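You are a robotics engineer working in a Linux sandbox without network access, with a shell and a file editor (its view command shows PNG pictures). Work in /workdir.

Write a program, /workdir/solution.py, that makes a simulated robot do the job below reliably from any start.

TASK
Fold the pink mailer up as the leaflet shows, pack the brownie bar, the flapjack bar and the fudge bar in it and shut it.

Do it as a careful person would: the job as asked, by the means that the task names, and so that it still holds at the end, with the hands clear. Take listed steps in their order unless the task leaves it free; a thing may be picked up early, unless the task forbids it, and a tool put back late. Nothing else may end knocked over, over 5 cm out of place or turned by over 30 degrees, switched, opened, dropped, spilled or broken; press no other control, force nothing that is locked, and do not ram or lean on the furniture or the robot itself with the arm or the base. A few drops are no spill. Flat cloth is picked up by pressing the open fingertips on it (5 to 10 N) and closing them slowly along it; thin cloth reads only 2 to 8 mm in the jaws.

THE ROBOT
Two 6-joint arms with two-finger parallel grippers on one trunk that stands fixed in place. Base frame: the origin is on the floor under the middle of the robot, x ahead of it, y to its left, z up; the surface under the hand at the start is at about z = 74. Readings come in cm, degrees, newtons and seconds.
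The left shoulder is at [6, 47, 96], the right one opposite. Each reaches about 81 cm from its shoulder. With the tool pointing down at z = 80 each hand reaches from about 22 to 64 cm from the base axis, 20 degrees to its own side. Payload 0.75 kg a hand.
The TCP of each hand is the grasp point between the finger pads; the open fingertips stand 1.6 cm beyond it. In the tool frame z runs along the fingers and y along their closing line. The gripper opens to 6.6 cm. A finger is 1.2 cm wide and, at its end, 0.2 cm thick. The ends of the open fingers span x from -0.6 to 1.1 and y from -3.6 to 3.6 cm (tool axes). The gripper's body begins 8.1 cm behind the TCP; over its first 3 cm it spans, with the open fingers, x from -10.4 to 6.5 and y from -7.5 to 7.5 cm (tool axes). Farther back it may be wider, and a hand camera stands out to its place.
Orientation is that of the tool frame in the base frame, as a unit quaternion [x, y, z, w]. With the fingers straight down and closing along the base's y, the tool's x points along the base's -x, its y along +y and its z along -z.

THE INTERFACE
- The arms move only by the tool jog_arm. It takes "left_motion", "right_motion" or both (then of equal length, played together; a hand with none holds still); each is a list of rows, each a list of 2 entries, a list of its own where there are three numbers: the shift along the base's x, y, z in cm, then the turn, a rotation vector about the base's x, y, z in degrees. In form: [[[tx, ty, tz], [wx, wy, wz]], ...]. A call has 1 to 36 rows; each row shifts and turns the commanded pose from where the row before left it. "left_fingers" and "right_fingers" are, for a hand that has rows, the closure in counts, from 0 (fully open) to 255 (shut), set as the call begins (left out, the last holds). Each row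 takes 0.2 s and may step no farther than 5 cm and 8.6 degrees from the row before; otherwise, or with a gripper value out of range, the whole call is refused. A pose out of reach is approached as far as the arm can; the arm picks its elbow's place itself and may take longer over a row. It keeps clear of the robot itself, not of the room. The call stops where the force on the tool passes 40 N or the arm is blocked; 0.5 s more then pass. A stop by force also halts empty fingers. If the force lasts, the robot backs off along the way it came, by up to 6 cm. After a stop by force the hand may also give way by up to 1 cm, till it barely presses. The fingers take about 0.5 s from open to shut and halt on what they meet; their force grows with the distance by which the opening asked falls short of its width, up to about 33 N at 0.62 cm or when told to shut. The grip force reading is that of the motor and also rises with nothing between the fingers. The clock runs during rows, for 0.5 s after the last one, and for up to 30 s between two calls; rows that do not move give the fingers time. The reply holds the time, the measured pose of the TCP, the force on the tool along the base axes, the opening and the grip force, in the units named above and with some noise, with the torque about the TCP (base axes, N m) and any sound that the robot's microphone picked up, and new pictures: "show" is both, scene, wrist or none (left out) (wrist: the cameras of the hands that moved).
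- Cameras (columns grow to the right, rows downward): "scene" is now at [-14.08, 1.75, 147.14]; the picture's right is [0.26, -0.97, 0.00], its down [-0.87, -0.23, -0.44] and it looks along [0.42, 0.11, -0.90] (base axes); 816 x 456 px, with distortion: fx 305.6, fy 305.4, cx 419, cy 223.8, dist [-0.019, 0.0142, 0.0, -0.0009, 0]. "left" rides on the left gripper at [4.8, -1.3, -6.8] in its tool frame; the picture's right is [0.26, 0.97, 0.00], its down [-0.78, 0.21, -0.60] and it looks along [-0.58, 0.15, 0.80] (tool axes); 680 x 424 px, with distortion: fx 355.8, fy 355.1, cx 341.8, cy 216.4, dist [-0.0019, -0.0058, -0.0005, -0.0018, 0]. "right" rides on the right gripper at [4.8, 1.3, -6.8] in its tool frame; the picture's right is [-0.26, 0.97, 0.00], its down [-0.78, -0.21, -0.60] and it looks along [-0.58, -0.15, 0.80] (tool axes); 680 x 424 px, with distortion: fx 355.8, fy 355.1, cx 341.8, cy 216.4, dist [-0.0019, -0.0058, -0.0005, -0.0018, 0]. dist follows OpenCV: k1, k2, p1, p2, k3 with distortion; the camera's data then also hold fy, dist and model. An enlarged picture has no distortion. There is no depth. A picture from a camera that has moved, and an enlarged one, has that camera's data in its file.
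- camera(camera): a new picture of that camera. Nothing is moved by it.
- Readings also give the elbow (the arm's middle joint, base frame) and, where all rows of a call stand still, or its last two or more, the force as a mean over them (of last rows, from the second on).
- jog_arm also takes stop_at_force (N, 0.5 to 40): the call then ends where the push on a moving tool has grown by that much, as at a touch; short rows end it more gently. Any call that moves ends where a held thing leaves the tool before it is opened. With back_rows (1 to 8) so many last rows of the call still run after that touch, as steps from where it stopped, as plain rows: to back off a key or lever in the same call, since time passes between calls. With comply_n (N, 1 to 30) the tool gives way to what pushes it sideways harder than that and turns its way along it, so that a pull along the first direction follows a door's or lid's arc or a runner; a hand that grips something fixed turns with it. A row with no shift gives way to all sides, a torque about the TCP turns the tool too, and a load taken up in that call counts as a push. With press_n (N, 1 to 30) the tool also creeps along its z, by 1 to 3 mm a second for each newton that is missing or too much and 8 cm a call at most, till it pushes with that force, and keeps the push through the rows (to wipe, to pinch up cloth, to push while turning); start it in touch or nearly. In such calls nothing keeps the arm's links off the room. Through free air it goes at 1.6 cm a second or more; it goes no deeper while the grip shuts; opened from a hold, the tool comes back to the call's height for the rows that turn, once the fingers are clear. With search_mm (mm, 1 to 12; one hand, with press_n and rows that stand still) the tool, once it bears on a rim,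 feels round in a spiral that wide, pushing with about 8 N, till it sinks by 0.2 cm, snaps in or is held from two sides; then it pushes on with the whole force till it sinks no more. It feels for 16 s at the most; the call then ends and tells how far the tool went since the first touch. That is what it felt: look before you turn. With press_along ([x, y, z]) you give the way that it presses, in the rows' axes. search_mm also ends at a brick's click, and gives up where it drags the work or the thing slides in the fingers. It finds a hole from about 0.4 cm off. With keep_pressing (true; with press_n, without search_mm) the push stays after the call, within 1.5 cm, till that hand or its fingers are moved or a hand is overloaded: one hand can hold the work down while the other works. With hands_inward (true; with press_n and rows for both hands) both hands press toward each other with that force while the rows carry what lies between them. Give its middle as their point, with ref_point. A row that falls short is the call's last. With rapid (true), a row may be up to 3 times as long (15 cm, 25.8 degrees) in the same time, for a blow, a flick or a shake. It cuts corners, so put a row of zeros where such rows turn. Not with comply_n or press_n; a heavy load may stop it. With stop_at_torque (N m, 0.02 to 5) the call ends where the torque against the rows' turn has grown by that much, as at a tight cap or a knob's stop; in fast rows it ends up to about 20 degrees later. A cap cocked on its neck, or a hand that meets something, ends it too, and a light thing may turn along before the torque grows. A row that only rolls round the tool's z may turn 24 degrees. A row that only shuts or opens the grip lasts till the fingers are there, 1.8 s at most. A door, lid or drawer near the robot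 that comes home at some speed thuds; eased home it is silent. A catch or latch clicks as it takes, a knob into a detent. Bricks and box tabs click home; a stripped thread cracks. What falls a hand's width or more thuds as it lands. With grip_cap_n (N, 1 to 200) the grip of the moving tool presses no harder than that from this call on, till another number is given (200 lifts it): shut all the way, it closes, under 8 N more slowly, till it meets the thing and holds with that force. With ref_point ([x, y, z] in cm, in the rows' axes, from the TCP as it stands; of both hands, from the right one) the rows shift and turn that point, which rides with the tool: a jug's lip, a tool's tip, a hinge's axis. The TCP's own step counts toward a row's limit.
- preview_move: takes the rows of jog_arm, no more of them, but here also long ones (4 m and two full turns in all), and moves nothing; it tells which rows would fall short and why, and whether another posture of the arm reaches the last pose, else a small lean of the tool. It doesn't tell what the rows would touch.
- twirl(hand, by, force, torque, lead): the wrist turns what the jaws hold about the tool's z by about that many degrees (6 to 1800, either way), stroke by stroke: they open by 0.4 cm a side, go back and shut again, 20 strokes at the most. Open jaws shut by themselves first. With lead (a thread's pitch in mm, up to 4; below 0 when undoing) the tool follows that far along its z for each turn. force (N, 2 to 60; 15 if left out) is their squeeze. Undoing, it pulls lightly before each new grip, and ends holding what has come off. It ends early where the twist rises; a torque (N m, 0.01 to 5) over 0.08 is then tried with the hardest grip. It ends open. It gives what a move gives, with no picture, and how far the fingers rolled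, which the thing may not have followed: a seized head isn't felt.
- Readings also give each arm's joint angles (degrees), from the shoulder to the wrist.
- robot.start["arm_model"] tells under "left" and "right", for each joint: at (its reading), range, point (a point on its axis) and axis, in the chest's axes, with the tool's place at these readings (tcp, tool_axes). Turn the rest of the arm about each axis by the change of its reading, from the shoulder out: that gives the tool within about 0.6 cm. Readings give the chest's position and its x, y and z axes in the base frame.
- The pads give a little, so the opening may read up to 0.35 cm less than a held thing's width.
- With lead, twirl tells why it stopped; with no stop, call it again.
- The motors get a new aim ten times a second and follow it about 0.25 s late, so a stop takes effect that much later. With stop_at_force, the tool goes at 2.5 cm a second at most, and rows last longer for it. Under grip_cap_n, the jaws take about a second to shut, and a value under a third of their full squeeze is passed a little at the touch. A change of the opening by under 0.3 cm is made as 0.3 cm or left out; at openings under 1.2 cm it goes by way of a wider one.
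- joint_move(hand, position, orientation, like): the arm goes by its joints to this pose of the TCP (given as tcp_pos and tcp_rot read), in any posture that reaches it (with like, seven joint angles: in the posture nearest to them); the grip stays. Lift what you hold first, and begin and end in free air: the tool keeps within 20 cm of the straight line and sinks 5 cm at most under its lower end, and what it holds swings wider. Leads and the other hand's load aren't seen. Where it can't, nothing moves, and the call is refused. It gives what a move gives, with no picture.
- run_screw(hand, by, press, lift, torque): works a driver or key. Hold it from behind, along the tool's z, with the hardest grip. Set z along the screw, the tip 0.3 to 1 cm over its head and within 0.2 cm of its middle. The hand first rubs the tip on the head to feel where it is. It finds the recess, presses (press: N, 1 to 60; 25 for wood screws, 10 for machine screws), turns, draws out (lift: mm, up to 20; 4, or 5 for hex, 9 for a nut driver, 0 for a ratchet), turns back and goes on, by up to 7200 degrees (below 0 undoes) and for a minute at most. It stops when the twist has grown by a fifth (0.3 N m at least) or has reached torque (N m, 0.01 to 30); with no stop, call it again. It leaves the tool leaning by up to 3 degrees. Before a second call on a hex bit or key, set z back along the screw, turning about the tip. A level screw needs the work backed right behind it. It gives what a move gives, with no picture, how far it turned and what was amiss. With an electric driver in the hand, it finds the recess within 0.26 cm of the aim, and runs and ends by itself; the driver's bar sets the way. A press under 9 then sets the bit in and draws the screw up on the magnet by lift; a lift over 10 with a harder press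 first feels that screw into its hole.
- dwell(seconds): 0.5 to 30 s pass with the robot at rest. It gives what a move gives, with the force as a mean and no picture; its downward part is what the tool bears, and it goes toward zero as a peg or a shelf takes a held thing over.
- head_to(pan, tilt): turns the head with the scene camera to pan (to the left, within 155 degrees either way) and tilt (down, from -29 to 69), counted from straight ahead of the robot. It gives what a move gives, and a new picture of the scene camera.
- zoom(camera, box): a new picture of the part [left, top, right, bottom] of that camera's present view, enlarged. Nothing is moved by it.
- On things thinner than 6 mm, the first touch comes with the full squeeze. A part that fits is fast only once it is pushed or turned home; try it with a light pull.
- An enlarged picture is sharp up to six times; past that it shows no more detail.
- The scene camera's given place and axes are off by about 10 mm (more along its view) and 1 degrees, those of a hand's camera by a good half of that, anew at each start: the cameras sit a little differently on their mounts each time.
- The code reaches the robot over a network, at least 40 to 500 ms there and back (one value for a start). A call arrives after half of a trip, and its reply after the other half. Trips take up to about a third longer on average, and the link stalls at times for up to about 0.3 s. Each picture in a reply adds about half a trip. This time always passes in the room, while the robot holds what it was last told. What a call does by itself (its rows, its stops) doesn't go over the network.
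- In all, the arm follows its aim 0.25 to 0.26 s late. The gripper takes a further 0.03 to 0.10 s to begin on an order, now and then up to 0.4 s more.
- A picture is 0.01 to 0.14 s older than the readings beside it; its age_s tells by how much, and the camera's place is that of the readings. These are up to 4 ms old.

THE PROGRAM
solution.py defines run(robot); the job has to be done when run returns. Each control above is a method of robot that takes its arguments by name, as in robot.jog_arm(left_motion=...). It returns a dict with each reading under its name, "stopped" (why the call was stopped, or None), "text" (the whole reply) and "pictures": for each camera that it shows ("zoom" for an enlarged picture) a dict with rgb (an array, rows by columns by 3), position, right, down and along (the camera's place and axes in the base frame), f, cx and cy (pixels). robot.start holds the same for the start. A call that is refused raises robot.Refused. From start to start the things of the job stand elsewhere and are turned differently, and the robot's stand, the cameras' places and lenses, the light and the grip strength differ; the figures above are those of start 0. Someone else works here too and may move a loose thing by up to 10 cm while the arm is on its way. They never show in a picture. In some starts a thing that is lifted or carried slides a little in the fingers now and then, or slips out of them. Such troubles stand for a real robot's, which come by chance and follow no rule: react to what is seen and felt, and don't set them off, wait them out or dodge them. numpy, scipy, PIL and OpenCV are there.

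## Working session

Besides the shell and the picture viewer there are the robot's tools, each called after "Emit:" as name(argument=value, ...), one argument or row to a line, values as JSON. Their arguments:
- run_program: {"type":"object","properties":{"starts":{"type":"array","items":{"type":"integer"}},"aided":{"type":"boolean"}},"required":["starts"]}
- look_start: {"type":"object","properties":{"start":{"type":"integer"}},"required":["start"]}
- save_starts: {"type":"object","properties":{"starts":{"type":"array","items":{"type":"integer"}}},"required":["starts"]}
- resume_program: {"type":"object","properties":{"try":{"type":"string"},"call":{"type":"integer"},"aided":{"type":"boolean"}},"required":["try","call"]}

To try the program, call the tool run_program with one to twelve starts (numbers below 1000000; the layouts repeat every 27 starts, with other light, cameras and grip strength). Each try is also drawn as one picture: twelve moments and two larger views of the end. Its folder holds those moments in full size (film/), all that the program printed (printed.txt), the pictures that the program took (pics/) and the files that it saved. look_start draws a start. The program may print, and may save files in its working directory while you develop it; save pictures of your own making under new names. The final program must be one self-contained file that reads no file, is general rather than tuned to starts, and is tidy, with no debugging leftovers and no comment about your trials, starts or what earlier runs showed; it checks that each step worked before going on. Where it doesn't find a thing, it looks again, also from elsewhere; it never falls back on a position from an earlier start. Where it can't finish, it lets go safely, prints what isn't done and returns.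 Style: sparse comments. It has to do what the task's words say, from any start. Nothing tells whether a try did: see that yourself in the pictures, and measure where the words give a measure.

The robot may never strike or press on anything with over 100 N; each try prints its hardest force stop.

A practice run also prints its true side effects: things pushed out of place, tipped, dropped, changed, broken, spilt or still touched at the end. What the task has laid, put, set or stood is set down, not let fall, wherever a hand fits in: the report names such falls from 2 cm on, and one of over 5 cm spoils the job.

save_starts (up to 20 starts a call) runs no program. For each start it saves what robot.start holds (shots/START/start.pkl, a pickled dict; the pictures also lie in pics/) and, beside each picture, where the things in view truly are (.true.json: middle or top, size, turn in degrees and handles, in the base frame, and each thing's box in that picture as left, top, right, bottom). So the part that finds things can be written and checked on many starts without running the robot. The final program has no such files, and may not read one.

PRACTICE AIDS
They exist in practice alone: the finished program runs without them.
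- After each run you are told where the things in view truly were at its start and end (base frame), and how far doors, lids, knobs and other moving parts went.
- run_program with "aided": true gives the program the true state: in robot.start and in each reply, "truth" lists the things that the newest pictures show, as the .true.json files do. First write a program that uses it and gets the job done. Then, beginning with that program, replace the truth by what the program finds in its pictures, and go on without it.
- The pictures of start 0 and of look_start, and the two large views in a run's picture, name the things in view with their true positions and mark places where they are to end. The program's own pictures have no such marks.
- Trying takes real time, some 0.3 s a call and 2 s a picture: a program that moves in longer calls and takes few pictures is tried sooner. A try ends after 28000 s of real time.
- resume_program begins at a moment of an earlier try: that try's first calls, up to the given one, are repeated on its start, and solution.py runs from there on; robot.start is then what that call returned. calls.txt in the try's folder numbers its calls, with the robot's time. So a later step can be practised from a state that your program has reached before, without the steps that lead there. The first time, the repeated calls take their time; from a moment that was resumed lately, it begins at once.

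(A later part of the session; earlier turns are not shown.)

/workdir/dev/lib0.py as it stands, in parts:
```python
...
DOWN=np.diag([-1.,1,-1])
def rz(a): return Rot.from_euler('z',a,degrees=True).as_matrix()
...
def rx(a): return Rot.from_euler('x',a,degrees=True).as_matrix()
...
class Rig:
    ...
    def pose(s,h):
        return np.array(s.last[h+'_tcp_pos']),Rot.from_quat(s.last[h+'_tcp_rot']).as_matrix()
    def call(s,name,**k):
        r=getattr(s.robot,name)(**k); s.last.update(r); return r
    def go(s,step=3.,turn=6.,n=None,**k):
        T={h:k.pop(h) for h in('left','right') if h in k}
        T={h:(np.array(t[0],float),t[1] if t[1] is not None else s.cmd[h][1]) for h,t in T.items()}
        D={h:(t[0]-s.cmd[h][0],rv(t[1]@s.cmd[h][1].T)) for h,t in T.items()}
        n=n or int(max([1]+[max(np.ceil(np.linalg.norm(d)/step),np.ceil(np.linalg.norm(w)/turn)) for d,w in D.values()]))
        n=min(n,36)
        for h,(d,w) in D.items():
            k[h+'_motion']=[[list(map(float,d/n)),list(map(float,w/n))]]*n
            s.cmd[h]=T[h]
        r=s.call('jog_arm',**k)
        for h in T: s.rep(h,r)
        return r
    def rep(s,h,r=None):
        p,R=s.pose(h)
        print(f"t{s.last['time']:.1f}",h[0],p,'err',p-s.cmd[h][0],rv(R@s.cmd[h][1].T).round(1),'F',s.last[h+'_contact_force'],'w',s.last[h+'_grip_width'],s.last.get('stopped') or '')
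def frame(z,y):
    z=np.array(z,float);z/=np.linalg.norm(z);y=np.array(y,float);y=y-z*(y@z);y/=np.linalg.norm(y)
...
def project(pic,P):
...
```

Emit:
run_program(
  starts=[18],
)

```text
start 18: the program ran to its end; ended at 13 s after 8 calls; force stops 0; side effects: none; picture: runs/007_start18/film.png
truly, at the start (base frame, cm): pink mailer middle [31.1, -3.2, 74.1], turned -58.0 degrees; brownie bar middle [34.8, 39.9, 74.9], turned -109.0 degrees; pink mailer inside top [31.4, -3.0, 74.2], turned -58.0 degrees; flapjack bar middle [23.6, -31.4, 74.8], turned -111.0 degrees; fudge bar middle [40.8, -41.4, 74.8], turned -129.0 degrees; pink mailer right inner wall middle [41.4, -19.9, 74.1], turned to 0.0 degrees (shut 90.0, open 0.0); pink mailer right wall top middle [39.7, -17.0, 74.1], turned to 0.0 degrees (shut 90.0, open 0.0); pink mailer right outer wall middle [37.8, -14.1, 74.1], turned to 0.0 degrees (shut 90.0, open 0.0); pink mailer left back ear middle [32.5, 11.8, 74.1], turned to 0.0 degrees (shut 90.0, open 0.0); pink mailer back wall middle [39.0, 1.7, 74.1], turned to -0.0 degrees (shut 90.0, open 0.0); pink mailer right front ear middle [29.7, -18.3, 74.1], turned to -0.0 degrees (shut 90.0, open 0.0); pink mailer right back ear middle [45.2, -8.7, 74.1], turned to 0.0 degrees (shut 90.0, open 0.0); pink mailer left outer wall middle [24.3, 7.6, 74.1], turned to 0.0 degrees (shut 90.0, open 0.0); pink mailer left lid wing middle [41.0, 16.1, 74.1], turned to 0.0 degrees (shut 90.0, open 0.0); pink mailer lid middle [46.8, 6.5, 74.1], turned to -0.0 degrees (shut 90.0, open 0.0); pink mailer left wall top middle [22.5, 10.5, 74.1], turned to 0.0 degrees (shut 90.0, open 0.0)
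truly, at the end (base frame, cm): pink mailer middle [31.1, -3.2, 74.1], turned -58.0 degrees; brownie bar middle [34.8, 39.9, 74.9], turned -109.0 degrees; pink mailer inside top [31.4, -3.0, 74.2], turned -58.0 degrees; flapjack bar middle [23.6, -31.4, 74.8], turned -111.0 degrees; fudge bar middle [40.8, -41.4, 74.8], turned -129.0 degrees; pink mailer back wall middle [39.0, 1.7, 74.1], turned to -0.0 degrees (shut 90.0, open 0.0); pink mailer left outer wall middle [24.3, 7.6, 74.1], turned to 0.0 degrees (shut 90.0, open 0.0); pink mailer left back ear middle [32.5, 11.8, 74.1], turned to 0.0 degrees (shut 90.0, open 0.0); pink mailer left lid wing middle [41.0, 16.1, 74.1], turned to 0.0 degrees (shut 90.0, open 0.0); pink mailer left wall top middle [22.5, 10.5, 74.1], turned to 0.0 degrees (shut 90.0, open 0.0); pink mailer front wall middle [23.2, -8.1, 74.1], turned to 0.0 degrees (shut 90.0, open 0.0); pink mailer lid middle [46.8, 6.5, 74.1], turned to -0.0 degrees (shut 90.0, open 0.0); pink mailer left inner wall middle [20.7, 13.4, 74.1], turned to 0.0 degrees (shut 90.0, open 0.0); pink mailer right back ear middle [45.2, -8.7, 74.1], turned to 0.0 degrees (shut 90.0, open 0.0); pink mailer right outer wall middle [37.8, -14.1, 74.1], turned to 0.0 degrees (shut 90.0, open 0.0); pink mailer right front ear middle [29.7, -18.3, 74.1], turned to -0.0 degrees (shut 90.0, open 0.0)
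truly, parts that move: pink mailer right inner wall turns from 90 (shut) to 0 (open) degrees: 0 at the start, 0 to 0 on the way, 0 at the end; pink mailer right wall top turns from 90 (shut) to 0 (open) degrees: 0 at the start, 0 to 0 on the way, 0 at the end; pink mailer right outer wall turns from 90 (shut) to 0 (open) degrees: 0 at the start, 0 to 0 on the way, 0 at the end; pink mailer left back ear turns from 90 (shut) to 0 (open) degrees: 0 at the start, 0 to 0 on the way, 0 at the end; pink mailer back wall turns from 90 (shut) to 0 (open) degrees: -0 at the start, -0 to -0 on the way, -0 at the end; pink mailer right front ear turns from 90 (shut) to 0 (open) degrees: -0 at the start, -0 to -0 on the way, -0 at the end; pink mailer right back ear turns from 90 (shut) to 0 (open) degrees: 0 at the start, 0 to 0 on the way, 0 at the end; pink mailer left outer wall turns from 90 (shut) to 0 (open) degrees: 0 at the start, 0 to 0 on the way, 0 at the end
t2.6 l [ 35.04  34.75 100.57] err [ 0.04 -0.25  0.57] [-0.6  0.5  0.1] F [8.8, -3.7, 2.4] w 6.59 
t2.6 r [ 32.3   -6.1  104.59] err [ 0.3  -0.1  -0.41] [-1.2  0.4 -1. ] F [8.1, 7.8, 2.7] w 6.59 
t6.7 r [ 32.47   2.01 105.24] err [0.47 0.01 0.24] [-1.5  0.  -1.4] F [1.5, 1.3, 4.1] w 6.59 
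t9.0 r [ 32.51   1.98 105.04] err [ 0.51 -0.02  0.04] [-1.2  0.5 -1.8] F [3.5, 1.6, 2.7] w 0.0 
t12.7 r [ 32.21   2.08 105.02] err [0.21 0.08 0.02] [ 0.3  0.7 -0.7] F [-2.1, -3.3, 3.4] w 0.0
```

```bash
cd /workdir; d=$(ls -d runs/* | tail -1); cat > /tmp/v.py <<E
import sys,pickle,cv2; sys.path.insert(0,'dev')
from lib0 import *
out=pickle.load(open('$d/out.pkl','rb'))
ims=[]
for i,((p,R),pic) in enumerate(out):
    S=40
    zz,aa=np.meshgrid(np.arange(-18,4,1/S),np.arange(-11.5,9,1/S) if i==2 else np.arange(-9,9,1/S))
    ax=R[:,0] if i==2 else R[:,1]
    P=p+zz.reshape(-1,1)*R[:,2]+aa.reshape(-1,1)*ax
    uv=project(pic,P).reshape(*zz.shape,2).astype('f4')
    im=cv2.remap(pic['rgb'],uv[...,0],uv[...,1],cv2.INTER_CUBIC)
    im=(255*(im/255.)**.5).astype('u1')
    for z in range(-18,4,2):
        cv2.line(im,((z+18)*S,0),((z+18)*S,2000),(0,255,255),1);cv2.putText(im,str(z),((z+18)*S,12),0,.5,(255,0,0))
    for a in range(-10,9,2):
        y=int((a-aa[0,0])*S);cv2.line(im,(0,y),(2000,y),(0,255,255),1);cv2.putText(im,str(a),(0,y),0,.5,(255,0,0))
    ims.append(im[:,:,::-1])
W=np.zeros((1540,1760,3),'u1');W[:720,:880]=ims[0];W[:720,880:]=ims[1];W[720:,:880]=ims[2]
cv2.imwrite('/tmp/m.png',W)
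E
python3 /tmp/v.py
```

```text
(no output)
```

View /tmp/m.png

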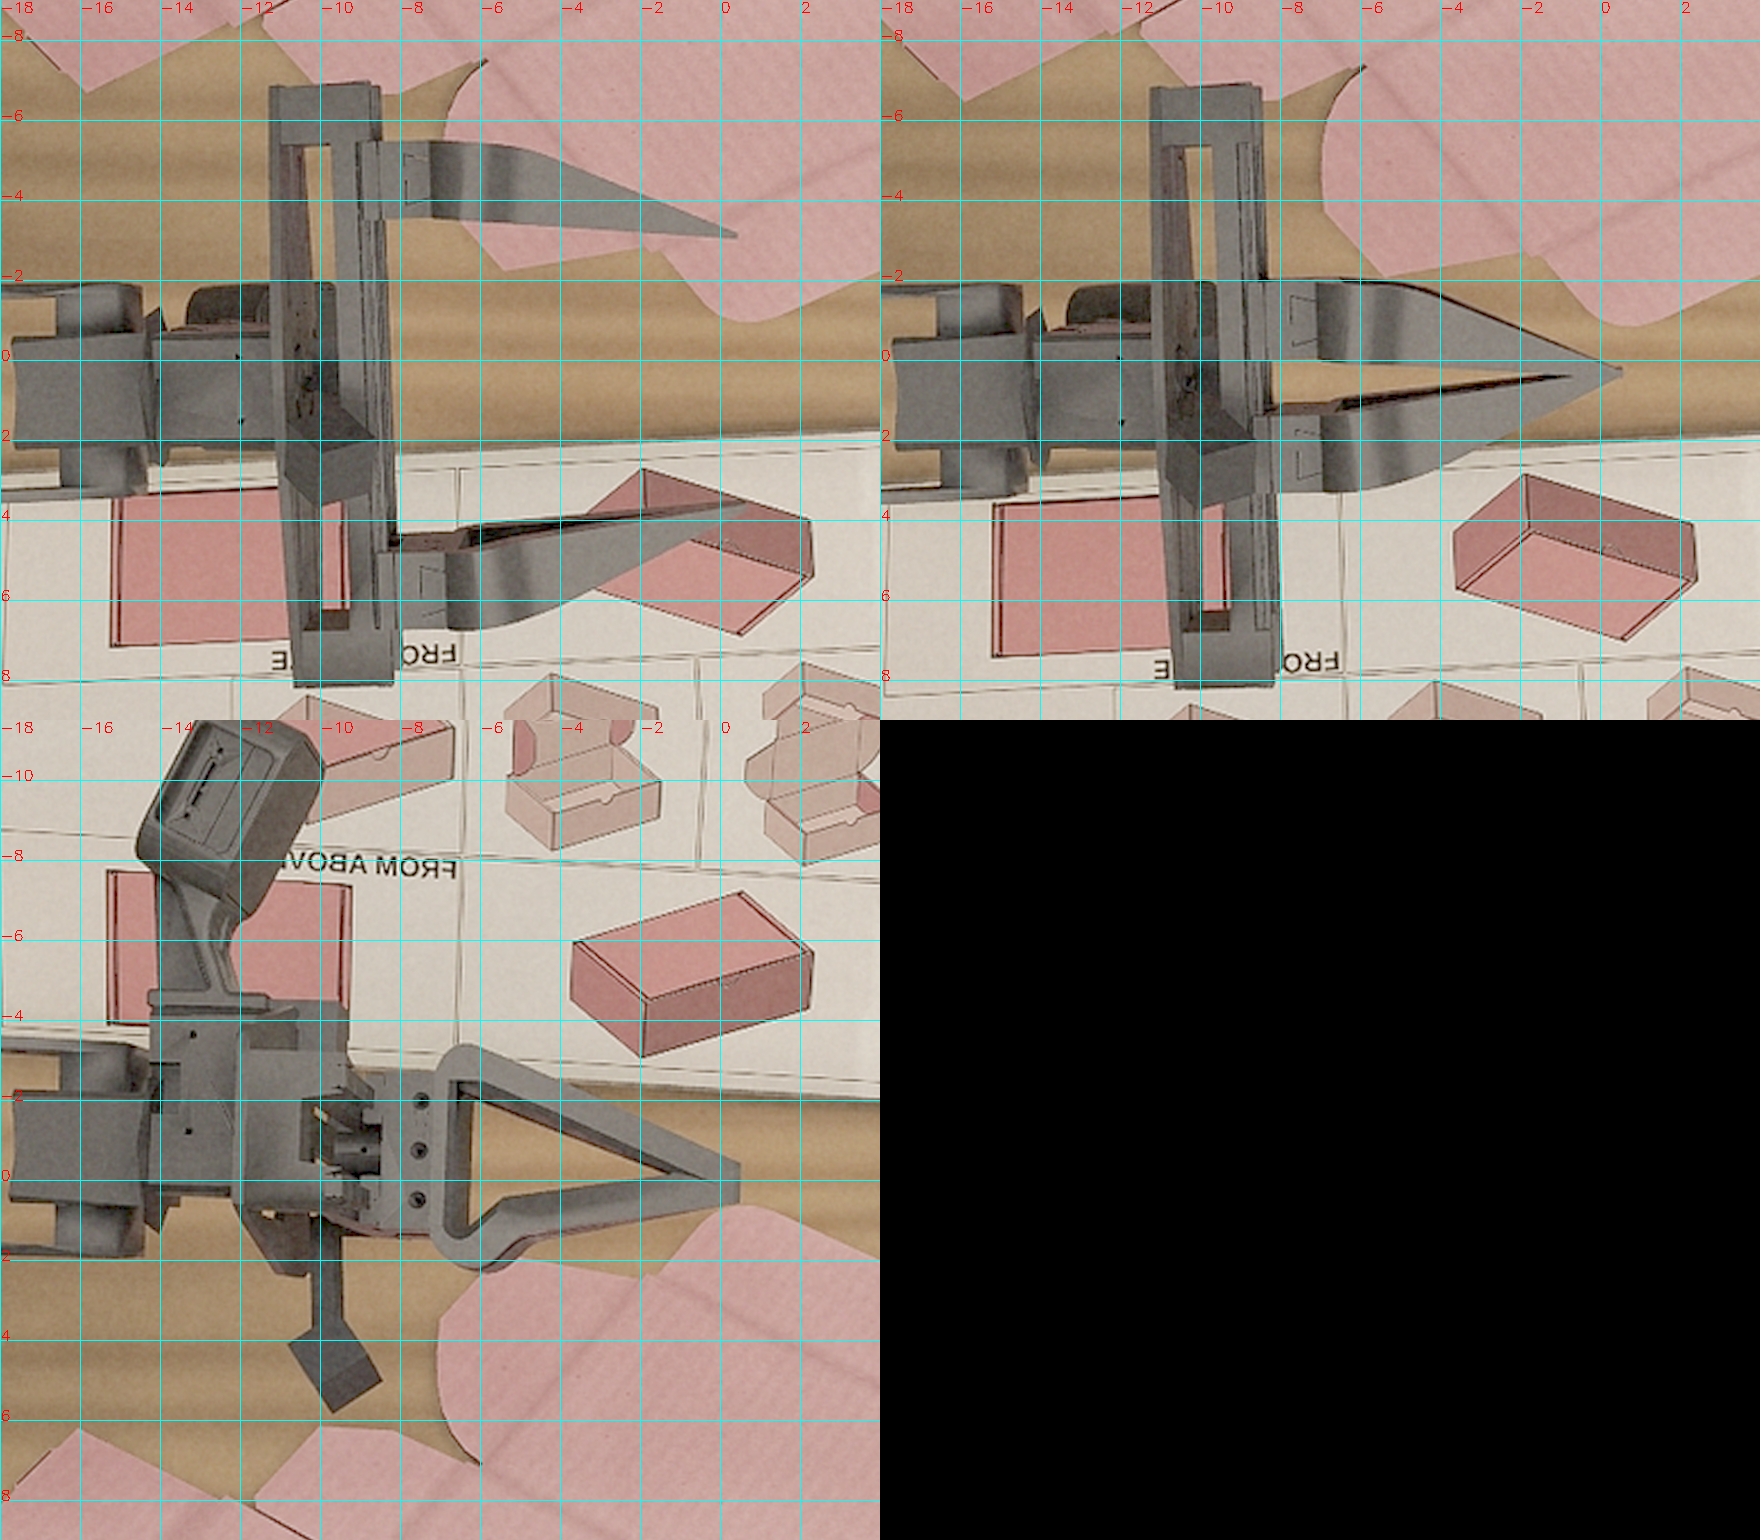

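```bash
cd /workdir
cat >> dev/lib0.py <<'E'
SHORT={'front wall':'F','back wall':'B','lid':'Lid','tuck flap':'T','left front ear':'lfe','right front ear':'rfe','left back ear':'lbe','right back ear':'rbe','left outer wall':'lo','left wall top':'lt','left inner wall':'li','right outer wall':'ro','right wall top':'rt','right inner wall':'ri','left lid wing':'lw','right lid wing':'rw'}
def truth(r):
    return {t['name']:t for t in r.get('truth',[])}
def angles(r,tag=''):
    T=truth(r); m=T.get('pink mailer')
    print('  ##',tag,(m['centre'],m['yaw']+90,m['tilt']) if m else None,' '.join(f"{v}={T['pink mailer '+k]['now']:.0f}" for k,v in SHORT.items() if 'pink mailer '+k in T))
E
cat > /tmp/e.py <<'E'
def run(robot):
    g=Rig(robot)
    m=truth(robot.start)['pink mailer']; B=rz(m['yaw']+90); C=np.array(m['centre'][:2]+[74.])
    def at(p,R,fy=0): return (C+B@np.array(p,float)-B@R@np.array([.25,fy,1.6]),B@R)
    RL=rx(-30)@DOWN; RR=rx(30)@DOWN
    g.go(left=at([0,4,4],RL),right=at([0,-25,4],RR,-3.4),left_fingers=255)
    g.call('head_to',pan=-10,tilt=55)
    def look(tag):
        r=g.call('zoom',camera='scene',box=[330,120,630,290]); angles(r,tag)
    for z in (1,0.5,0,-.5,-1):
        g.go(left=at([0,4,z],RL),right=at([0,-25,z+.5],RR,-3.4),n=3)
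    look('down')
    for y in (-24,-23,-22.5,-22,-21.5):
        g.go(right=at([0,y,-.5],RR,-3.4),n=3,show='wrist')
    look('pushed')
    for y,z in ((-21.5,.3),(-21.4,1),(-21.2,2),(-20.7,3.5),(-19,6)):
        g.go(right=at([0,y,z],RR,-3.4),n=3); look(z)
    g.go(right=at([0,-26,6],RR,-3.4),n=6); look('off')
E
cat dev/lib0.py /tmp/e.py > solution.py; cat > dev/sheet.py <<'E'
import sys,glob,os
from PIL import Image,ImageDraw
d=sys.argv[1]
if not os.path.isdir(d): d=sorted(glob.glob('/workdir/runs/*'))[-1] if d=='.' else sorted(glob.glob(f'/workdir/runs/*{d}*'))[-1]
pat=sys.argv[2].split(',') ; cols=int(sys.argv[3]) if len(sys.argv)>3 else 3
fs=sorted({f for p in pat for f in glob.glob(f'{d}/pics/*{p}*.png')+glob.glob(f'{d}/*{p}*.png') if not f.endswith('film.png')})
if len(sys.argv)>4: fs=eval('fs['+sys.argv[4]+']')
w=min(816,1600//cols)
ims=[Image.open(f).convert('RGB') for f in fs]
ims=[i.resize((w,int(i.height*w/i.width)),Image.LANCZOS) for i in ims]
h=max(i.height for i in ims)
W=Image.new('RGB',(w*cols,h*((len(ims)+cols-1)//cols)))
for k,(i,f) in enumerate(zip(ims,fs)):
    i=i.point(lambda v:255*(v/255)**0.75); ImageDraw.Draw(i).text((2,2),os.path.basename(f)[:-4],fill=(0,255,255),font_size=16); W.paste(i,(k%cols*w,k//cols*h))
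W.save('/tmp/m.png'); print(d,len(fs))
E
```

```text
(no output)
```

Emit:
run_program(
  starts=[7],
  aided=true,
)

```text
start 7: the program ran to its end; ended at 26 s after 26 calls; force stops 1, the hardest at 40 N; side effects: bake box is still touched; picture: runs/008_start7/film.png
truly, at the start (base frame, cm): pink mailer middle [33.8, 2.4, 74.1], turned -94.0 degrees; brownie bar middle [50.7, 26.0, 74.9], turned 96.0 degrees; pink mailer inside top [34.2, 2.3, 74.2], turned -94.0 degrees; flapjack bar middle [54.9, -37.2, 74.8], turned 18.0 degrees; fudge bar middle [46.4, -27.8, 74.8], turned 9.0 degrees; pink mailer right inner wall middle [32.4, -17.2, 74.1], turned to 0.0 degrees (shut 90.0, open 0.0); pink mailer right wall top middle [32.7, -13.8, 74.1], turned to 0.0 degrees (shut 90.0, open 0.0); pink mailer right outer wall middle [32.9, -10.4, 74.1], turned to 0.0 degrees (shut 90.0, open 0.0); pink mailer left outer wall middle [34.7, 15.1, 74.1], turned to 0.0 degrees (shut 90.0, open 0.0); pink mailer right back ear middle [42.1, -10.3, 74.1], turned to 0.0 degrees (shut 90.0, open 0.0); pink mailer left wall top middle [34.9, 18.6, 74.1], turned to 0.0 degrees (shut 90.0, open 0.0); pink mailer left front ear middle [25.5, 15.0, 74.1], turned to -0.0 degrees (shut 90.0, open 0.0); pink mailer left back ear middle [43.8, 13.8, 74.1], turned to 0.0 degrees (shut 90.0, open 0.0); pink mailer front wall middle [24.6, 3.0, 74.1], turned to 0.0 degrees (shut 90.0, open 0.0); pink mailer left inner wall middle [35.2, 21.9, 74.1], turned to 0.0 degrees (shut 90.0, open 0.0); pink mailer back wall middle [43.1, 1.7, 74.1], turned to -0.0 degrees (shut 90.0, open 0.0)
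truly, at the end (base frame, cm): pink mailer middle [34.0, 2.0, 74.1], turned -94.0 degrees; brownie bar middle [50.7, 26.0, 74.9], turned 96.0 degrees; pink mailer inside top [34.4, 2.0, 74.2], turned -94.0 degrees; flapjack bar middle [54.9, -37.2, 74.8], turned 18.0 degrees; fudge bar middle [46.4, -27.8, 74.8], turned 9.0 degrees; pink mailer left outer wall middle [34.9, 14.8, 74.1], turned to 0.0 degrees (shut 90.0, open 0.0); pink mailer back wall middle [43.3, 1.4, 74.1], turned to -0.0 degrees (shut 90.0, open 0.0); pink mailer left wall top middle [35.1, 18.2, 74.1], turned to 0.0 degrees (shut 90.0, open 0.0); pink mailer right inner wall middle [32.7, -17.6, 74.1], turned to -0.0 degrees (shut 90.0, open 0.0); pink mailer front wall middle [24.8, 2.6, 74.1], turned to 0.0 degrees (shut 90.0, open 0.0); pink mailer left back ear middle [44.0, 13.4, 74.1], turned to 0.0 degrees (shut 90.0, open 0.0); pink mailer left front ear middle [25.7, 14.6, 74.1], turned to 0.0 degrees (shut 90.0, open 0.0); pink mailer right wall top middle [32.9, -14.2, 74.1], turned to 0.0 degrees (shut 90.0, open 0.0); pink mailer left inner wall middle [35.3, 21.6, 74.1], turned to -0.0 degrees (shut 90.0, open 0.0); pink mailer right outer wall middle [33.2, -10.8, 74.1], turned to -0.0 degrees (shut 90.0, open 0.0); pink mailer right front ear middle [24.1, -9.4, 74.1], turned to 0.0 degrees (shut 90.0, open 0.0)
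truly, parts that move: pink mailer right inner wall turns from 90 (shut) to 0 (open) degrees: 0 at the start, 0 to 0 on the way, -0 at the end; pink mailer right wall top turns from 90 (shut) to 0 (open) degrees: 0 at the start, 0 to 0 on the way, 0 at the end; pink mailer right outer wall turns from 90 (shut) to 0 (open) degrees: 0 at the start, 0 to 0 on the way, -0 at the end; pink mailer left outer wall turns from 90 (shut) to 0 (open) degrees: 0 at the start, 0 to 0 on the way, 0 at the end; pink mailer right back ear turns from 90 (shut) to 0 (open) degrees: 0 at the start, 0 to 0 on the way, 0 at the end; pink mailer left wall top turns from 90 (shut) to 0 (open) degrees: 0 at the start, 0 to 0 on the way, 0 at the end; pink mailer left front ear turns from 90 (shut) to 0 (open) degrees: -0 at the start, -0 to -0 on the way, 0 at the end; pink mailer left back ear turns from 90 (shut) to 0 (open) degrees: 0 at the start, 0 to 0 on the way, 0 at the end
7.3 r [ 32.47 -20.32  78.16] err [0.01 0.1  0.57] [ 0.5 -0.6 -0.5] F [0.4, -0.4, 4.5] w 6.6 
t8.5 l [33.91  7.39 75.57] err [-0.47  0.22  0.68] [-0.6  0.3  0.4] F [-5.3, 6.0, 9.5] w 0.0 
t8.5 r [ 32.41 -20.32  77.66] err [-0.05  0.1   0.57] [ 0.5 -0.6 -0.5] F [1.4, 0.7, 4.3] w 6.6 
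t9.8 l [34.03  7.14 75.54] err [-0.35 -0.03  1.15] [-1.2  0.1  0.6] F [-6.2, 6.9, 15.1] w 0.0 
t9.8 r [ 32.42 -20.34  77.17] err [-0.04  0.08  0.58] [ 0.5 -0.5 -0.4] F [-0.1, -0.6, 6.9] w 6.6 
  ## down ([34.0, 2.1, 74.1], -4.0, 0) F=0 B=0 lfe=0 lbe=0 rbe=0 lo=0 lt=0 li=0 ro=0 rt=0 ri=0
t11.2 r [ 32.46 -20.32  77.12] err [-0.06 -0.9   0.53] [ 0.4 -0.3 -1.2] F [-9.9, -14.1, 13.4] w 6.6 
t12.7 r [ 32.5  -20.32  77.09] err [-0.09 -1.9   0.5 ] [-0.1  0.4 -1.8] F [0.6, 0.7, -2.5] w 6.58 stopped in row 3 (right hand): the force on the tool passed its limit at 40 N (the readings are from after the stop); the commanded pose is now the measured one
t14.0 r [ 32.53 -20.34  77.12] err [-0.1  -2.42  0.53] [-0.2  0.6 -2.2] F [-6.2, -8.1, 5.8] w 6.6 
t15.3 r [ 32.6  -19.59  77.23] err [-0.06 -2.17  0.64] [ 0.1  0.2 -2.1] F [-4.3, -4.7, 4.2] w 6.6 
t16.6 r [ 32.69 -19.08  77.19] err [-0.01 -2.15  0.6 ] [-0.1  0.2 -2.2] F [-5.7, -5.5, 3.3] w 6.6 
  ## pushed ([34.0, 2.0, 74.1], -4.0, 0) F=0 B=-0 lfe=0 rfe=0 lbe=0 rbe=0 lo=0 lt=0 ro=-0 rt=0 ri=0
t18.2 r [ 32.53 -19.18  77.28] err [-0.17 -2.25 -0.11] [-0.5  0.7 -2.2] F [1.6, 0.3, -7.2] w 6.6 
  ## 0.3 ([34.0, 2.0, 74.1], -4.0, 0) F=0 B=-0 lfe=0 rfe=0 lbe=0 rbe=0 lo=0 lt=0 ro=-0 rt=0 ri=0
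t19.6 r [ 32.46 -19.14  77.88] err [-0.25 -2.31 -0.21] [-0.6  1.  -2.2] F [0.2, -0.3, -6.9] w 6.6 
  ## 1 ([34.0, 2.0, 74.1], -4.0, 0) F=0 B=-0 lfe=0 rfe=0 lbe=0 rbe=0 lo=0 lt=0 ro=-0 rt=0 ri=0
t21.1 r [ 32.45 -19.01  78.83] err [-0.27 -2.38 -0.26] [-0.7  1.  -2.3] F [-0.1, -1.9, -5.6] w 6.6 
  ## 2 ([34.0, 2.0, 74.1], -4.0, 0) F=0 B=-0 lfe=0 rfe=0 lbe=0 rbe=0 lo=0 lt=0 ro=-0 rt=0 ri=0
t22.5 r [ 32.54 -18.48  80.36] err [-0.22 -2.35 -0.23] [-0.7  1.  -2.2] F [-0.9, -0.7, -6.7] w 6.6 
  ## 3.5 ([34.0, 2.0, 74.1], -4.0, 0) F=0 B=-0 lfe=0 lbe=0 rbe=0 lo=0 lt=0 li=-0 ro=-0 rt=0 ri=0
t24.0 r [ 32.64 -16.76  82.64] err [-0.23 -2.33 -0.45] [-0.8  1.1 -2.1] F [0.3, -1.1, -6.7] w 6.6 
  ## 6 ([34.0, 2.0, 74.1], -4.0, 0) F=0 B=-0 lfe=0 lbe=0 rbe=0 lo=-0 lt=0 li=-0 ro=-0 rt=0 ri=0
t26.1 r [ 32.23 -23.    83.39] err [-0.16 -1.59  0.3 ] [-0.2  0.5 -1.8] F [6.6, 4.3, -3.8] w 6.6 
  ## off ([34.0, 2.0, 74.1], -4.0, 0) F=0 B=-0 lfe=0 lbe=0 rbe=0 lo=0 lt=0 li=-0 ro=-0 rt=0 ri=-0
```

```bash
cd /workdir; d=$(ls -d runs/* | tail -1); cat $d/printed.txt | head -24; python3 dev/sheet.py . zoom,_right 4 1:
```

```text
t2.2 l [33.99  7.27 79.99] err [-0.39  0.1   0.6 ] [-0.4 -0.1 -0.1] F [0.4, -0.9, 4.0] w 0.0 
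t2.2 r [ 32.32 -20.26  81.8 ] err [-0.14  0.16  0.71] [ 0.2 -0.8  0.5] F [0.0, 1.6, 4.2] w 6.6 
t4.8 l [33.94  7.35 76.9 ] err [-0.44  0.18  0.51] [-0.5  0.   0.1] F [-0.3, 0.2, 3.4] w 0.0 
t4.8 r [ 32.43 -20.3   79.23] err [-0.03  0.12  0.64] [ 0.6 -0.6 -0.1] F [-0.7, 1.5, 4.5] w 6.6 
t6.0 l [33.93  7.41 76.24] err [-0.45  0.24  0.35] [-0.4  0.2  0.4] F [-1.6, 1.9, 5.3] w 0.0 
t6.0 r [ 32.48 -20.28  78.71] err [0.02 0.14 0.62] [ 0.5 -0.6 -0.5] F [1.1, 0.3, 3.5] w 6.6 
t7.3 l [33.85  7.5  75.6 ] err [-0.53  0.33  0.21] [-0.1  0.4  0.3] F [-5.0, 3.5, 5.1] w 0.0 
t7.3 r [ 32.47 -20.32  78.16] err [0.01 0.1  0.57] [ 0.5 -0.6 -0.5] F [0.4, -0.4, 4.5] w 6.6 
t8.5 l [33.91  7.39 75.57] err [-0.47  0.22  0.68] [-0.6  0.3  0.4] F [-5.3, 6.0, 9.5] w 0.0 
t8.5 r [ 32.41 -20.32  77.66] err [-0.05  0.1   0.57] [ 0.5 -0.6 -0.5] F [1.4, 0.7, 4.3] w 6.6 
t9.8 l [34.03  7.14 75.54] err [-0.35 -0.03  1.15] [-1.2  0.1  0.6] F [-6.2, 6.9, 15.1] w 0.0 
t9.8 r [ 32.42 -20.34  77.17] err [-0.04  0.08  0.58] [ 0.5 -0.5 -0.4] F [-0.1, -0.6, 6.9] w 6.6 
  ## down ([34.0, 2.1, 74.1], -4.0, 0) F=0 B=0 lfe=0 lbe=0 rbe=0 lo=0 lt=0 li=0 ro=0 rt=0 ri=0
t11.2 r [ 32.46 -20.32  77.12] err [-0.06 -0.9   0.53] [ 0.4 -0.3 -1.2] F [-9.9, -14.1, 13.4] w 6.6 
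t12.7 r [ 32.5  -20.32  77.09] err [-0.09 -1.9   0.5 ] [-0.1  0.4 -1.8] F [0.6, 0.7, -2.5] w 6.58 stopped in row 3 (right hand): the force on the tool passed its limit at 40 N (the readings are from after the stop); the commanded pose is now the measured one
t14.0 r [ 32.53 -20.34  77.12] err [-0.1  -2.42  0.53] [-0.2  0.6 -2.2] F [-6.2, -8.1, 5.8] w 6.6 
t15.3 r [ 32.6  -19.59  77.23] err [-0.06 -2.17  0.64] [ 0.1  0.2 -2.1] F [-4.3, -4.7, 4.2] w 6.6 
t16.6 r [ 32.69 -19.08  77.19] err [-0.01 -2.15  0.6 ] [-0.1  0.2 -2.2] F [-5.7, -5.5, 3.3] w 6.6 
  ## pushed ([34.0, 2.0, 74.1], -4.0, 0) F=0 B=-0 lfe=0 rfe=0 lbe=0 rbe=0 lo=0 lt=0 ro=-0 rt=0 ri=0
t18.2 r [ 32.53 -19.18  77.28] err [-0.17 -2.25 -0.11] [-0.5  0.7 -2.2] F [1.6, 0.3, -7.2] w 6.6 
  ## 0.3 ([34.0, 2.0, 74.1], -4.0, 0) F=0 B=-0 lfe=0 rfe=0 lbe=0 rbe=0 lo=0 lt=0 ro=-0 rt=0 ri=0
t19.6 r [ 32.46 -19.14  77.88] err [-0.25 -2.31 -0.21] [-0.6  1.  -2.2] F [0.2, -0.3, -6.9] w 6.6 
  ## 1 ([34.0, 2.0, 74.1], -4.0, 0) F=0 B=-0 lfe=0 rfe=0 lbe=0 rbe=0 lo=0 lt=0 ro=-0 rt=0 ri=0
t21.1 r [ 32.45 -19.01  78.83] err [-0.27 -2.38 -0.26] [-0.7  1.  -2.3] F [-0.1, -1.9, -5.6] w 6.6 Traceback (most recent call last):
  File "/workdir/dev/sheet.py", line 11, in <module>
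    h=max(i.height for i in ims)
ValueError: max() iterable argument is empty
```

View /tmp/m.png

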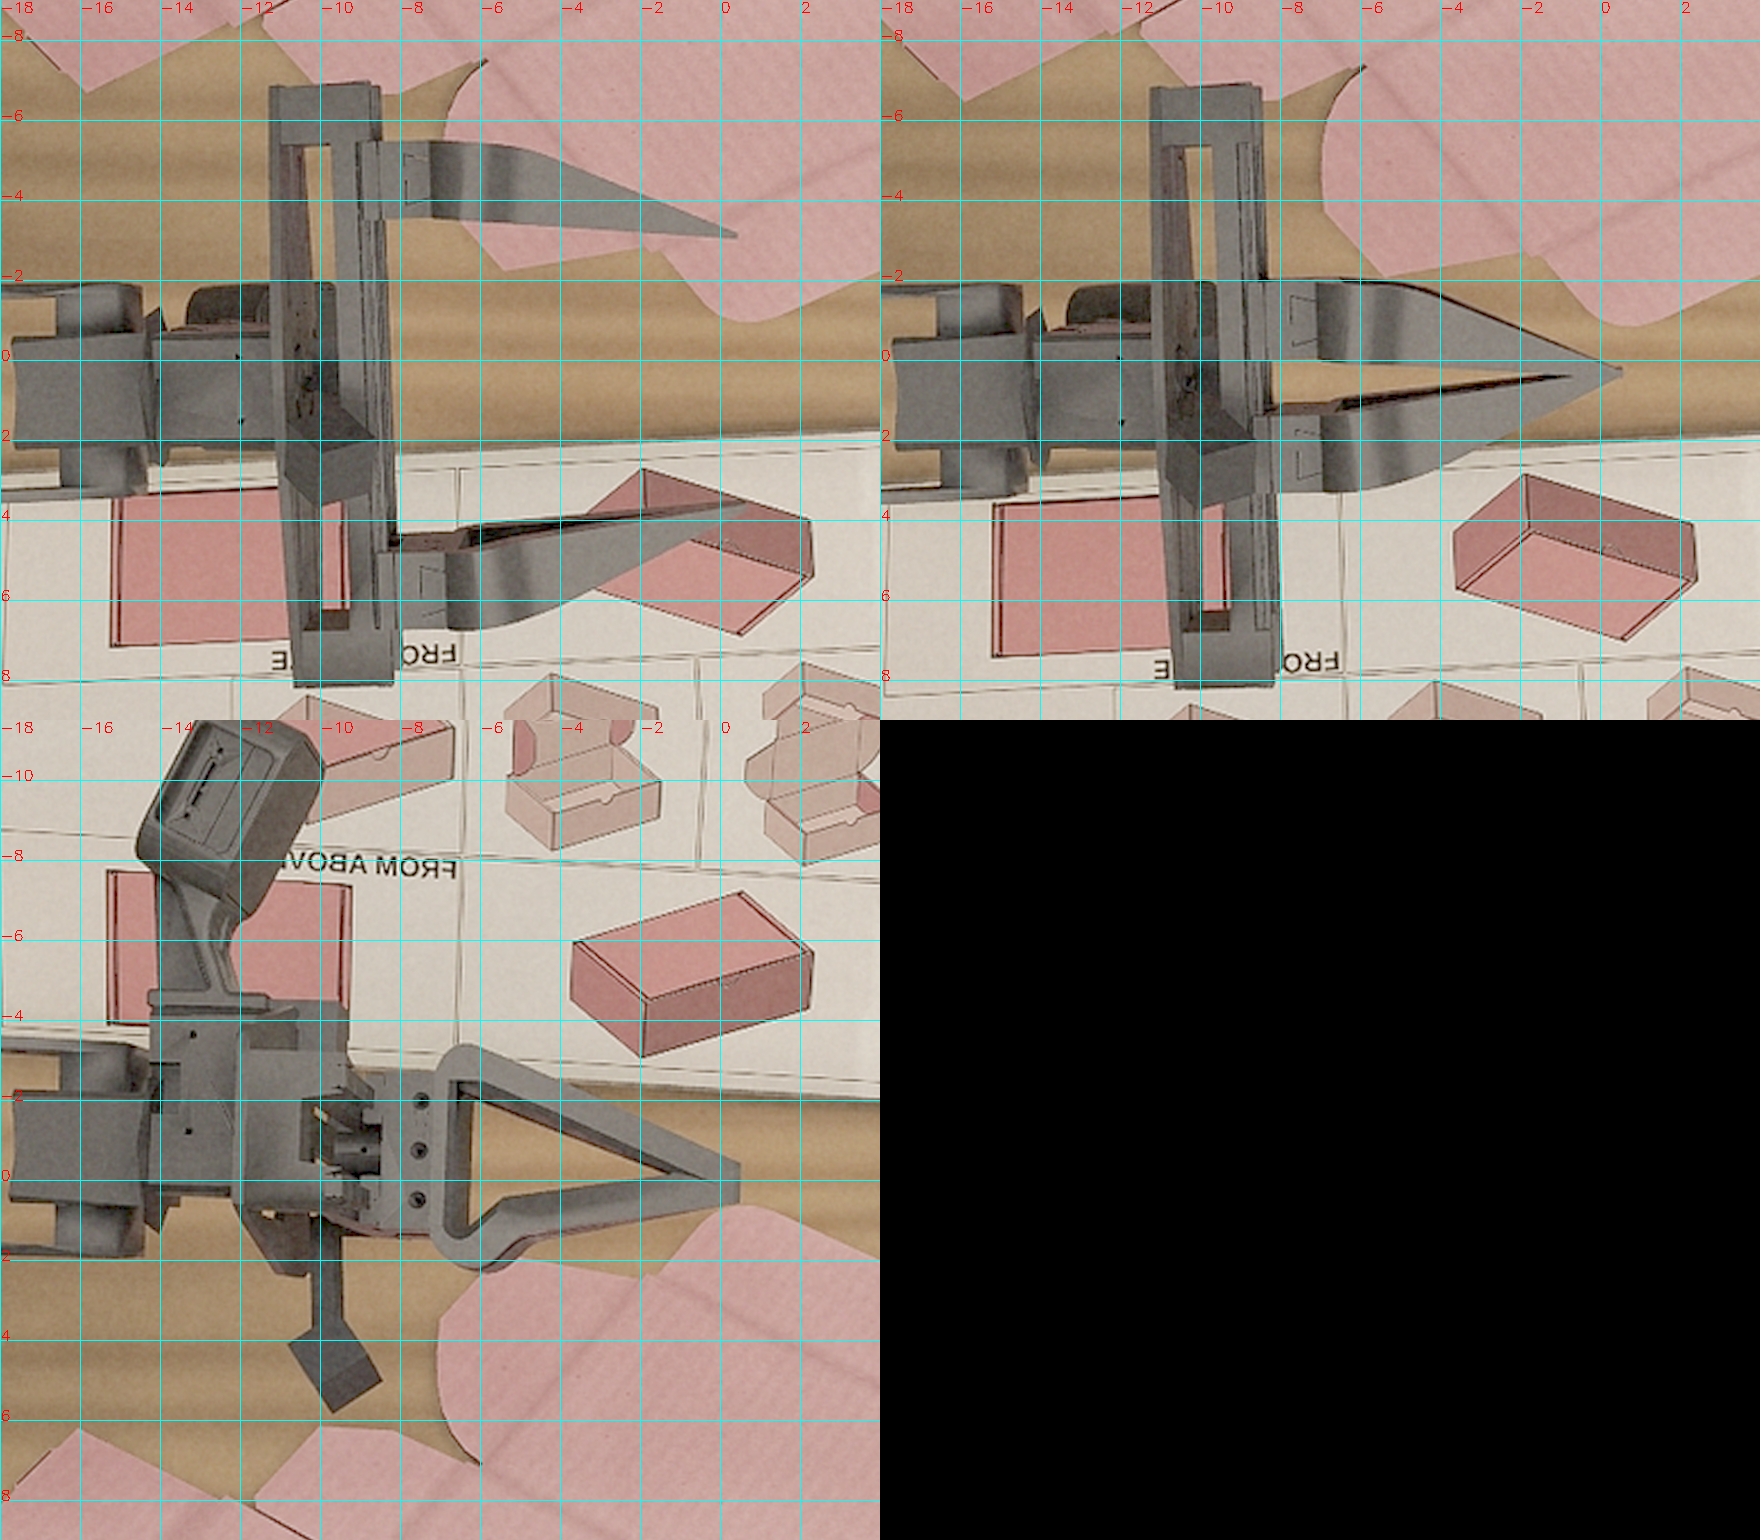

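```bash
cd /workdir; sed -i "s/^if not os.path.isdir(d):/if d=='.' or not os.path.isdir(d):/" dev/sheet.py; rm /tmp/m.png; python3 dev/sheet.py . zoom,_right 4 1:9
```

```text
/workdir/runs/008_start7 8
```

View /tmp/m.png

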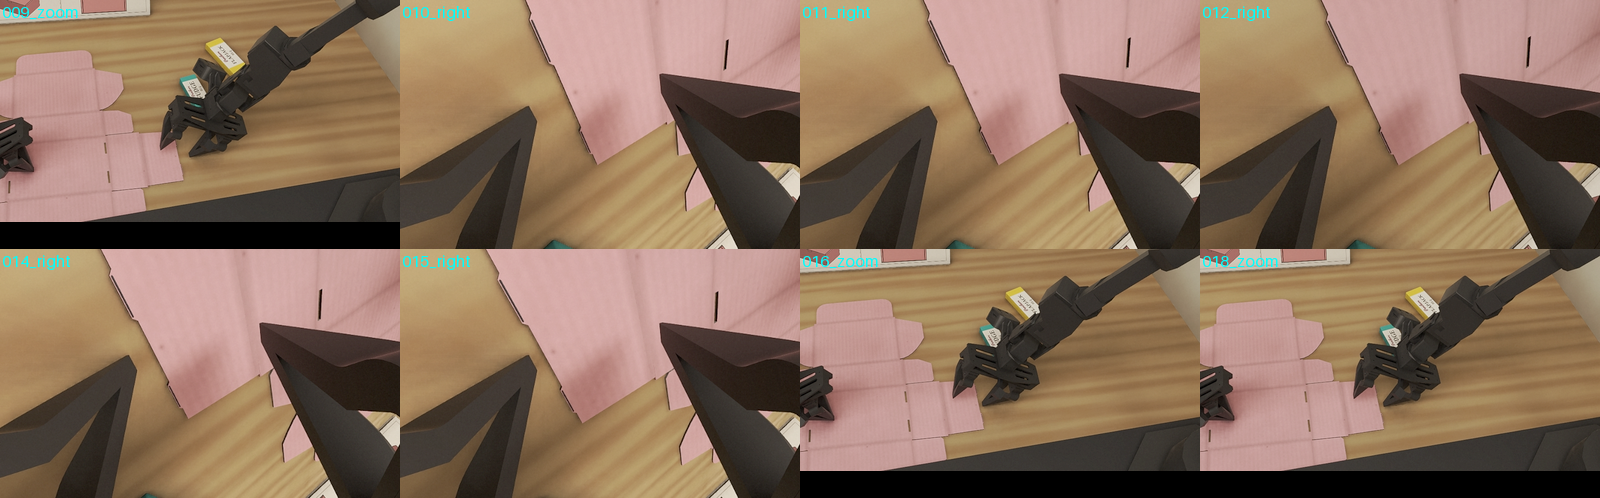

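```bash
cd /workdir; python3 - <<'E'
s=open('dev/lib0.py').read()
s=s.replace("        for h in T: s.rep(h,r)\n","""        for h in T: s.rep(h,r)
        if r['stopped'] and 'now the measured' in r['stopped']:
            for h in T: s.cmd[h]=s.pose(h)
        for key in r:
            if 'out of reach' in key: print('!!',key,r[key])
""").replace("s.last.get('stopped') or ''","s.last[h+'_grip_force'],s.last.get('stopped') or ''")
s+='''
def by(g,h,d,**k): return g.go(**{h:(g.cmd[h][0]+np.array(d,float),None)},**k)
'''
open('dev/lib0.py','w').write(s)
E
cat > /tmp/e.py <<'E'
def run(robot):
    g=Rig(robot)
    m=truth(robot.start)['pink mailer']; B=rz(m['yaw']+90); C=np.array(m['centre'][:2]+[74.])
    def at(p,R,fy=0): return (C+B@np.array(p,float)-B@R@np.array([.25,fy,1.6]),B@R)
    RL=rx(-30)@DOWN; RR=rx(10)@DOWN
    g.go(left=at([0,4,3],RL),right=at([0,-23.5,2],RR,-3.4),left_fingers=255)
    g.call('head_to',pan=-10,tilt=55)
    def look(tag):
        r=g.call('zoom',camera='scene',box=[380,170,580,280]); angles(r,tag)
    g.go(left=at([0,4,-1],RL),n=6)
    by(g,'right',[0,0,-3.5],n=24,stop_at_force=2.5,show='wrist')
    by(g,'right',[0,0,0],n=8,grip_cap_n=5,right_fingers=255,show='wrist')
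    look('pushed')
    for z in (.7,.7,1,1,1,1):
        by(g,'right',[0,0,z],n=3,show='wrist' if z<1 else 'none'); look(z)
    by(g,'right',[0,-3,0],n=3,right_fingers=0)
    by(g,'right',[0,-3,0],n=3);look('off')
E
cat dev/lib0.py /tmp/e.py > solution.py
```

```text
(no output)
```

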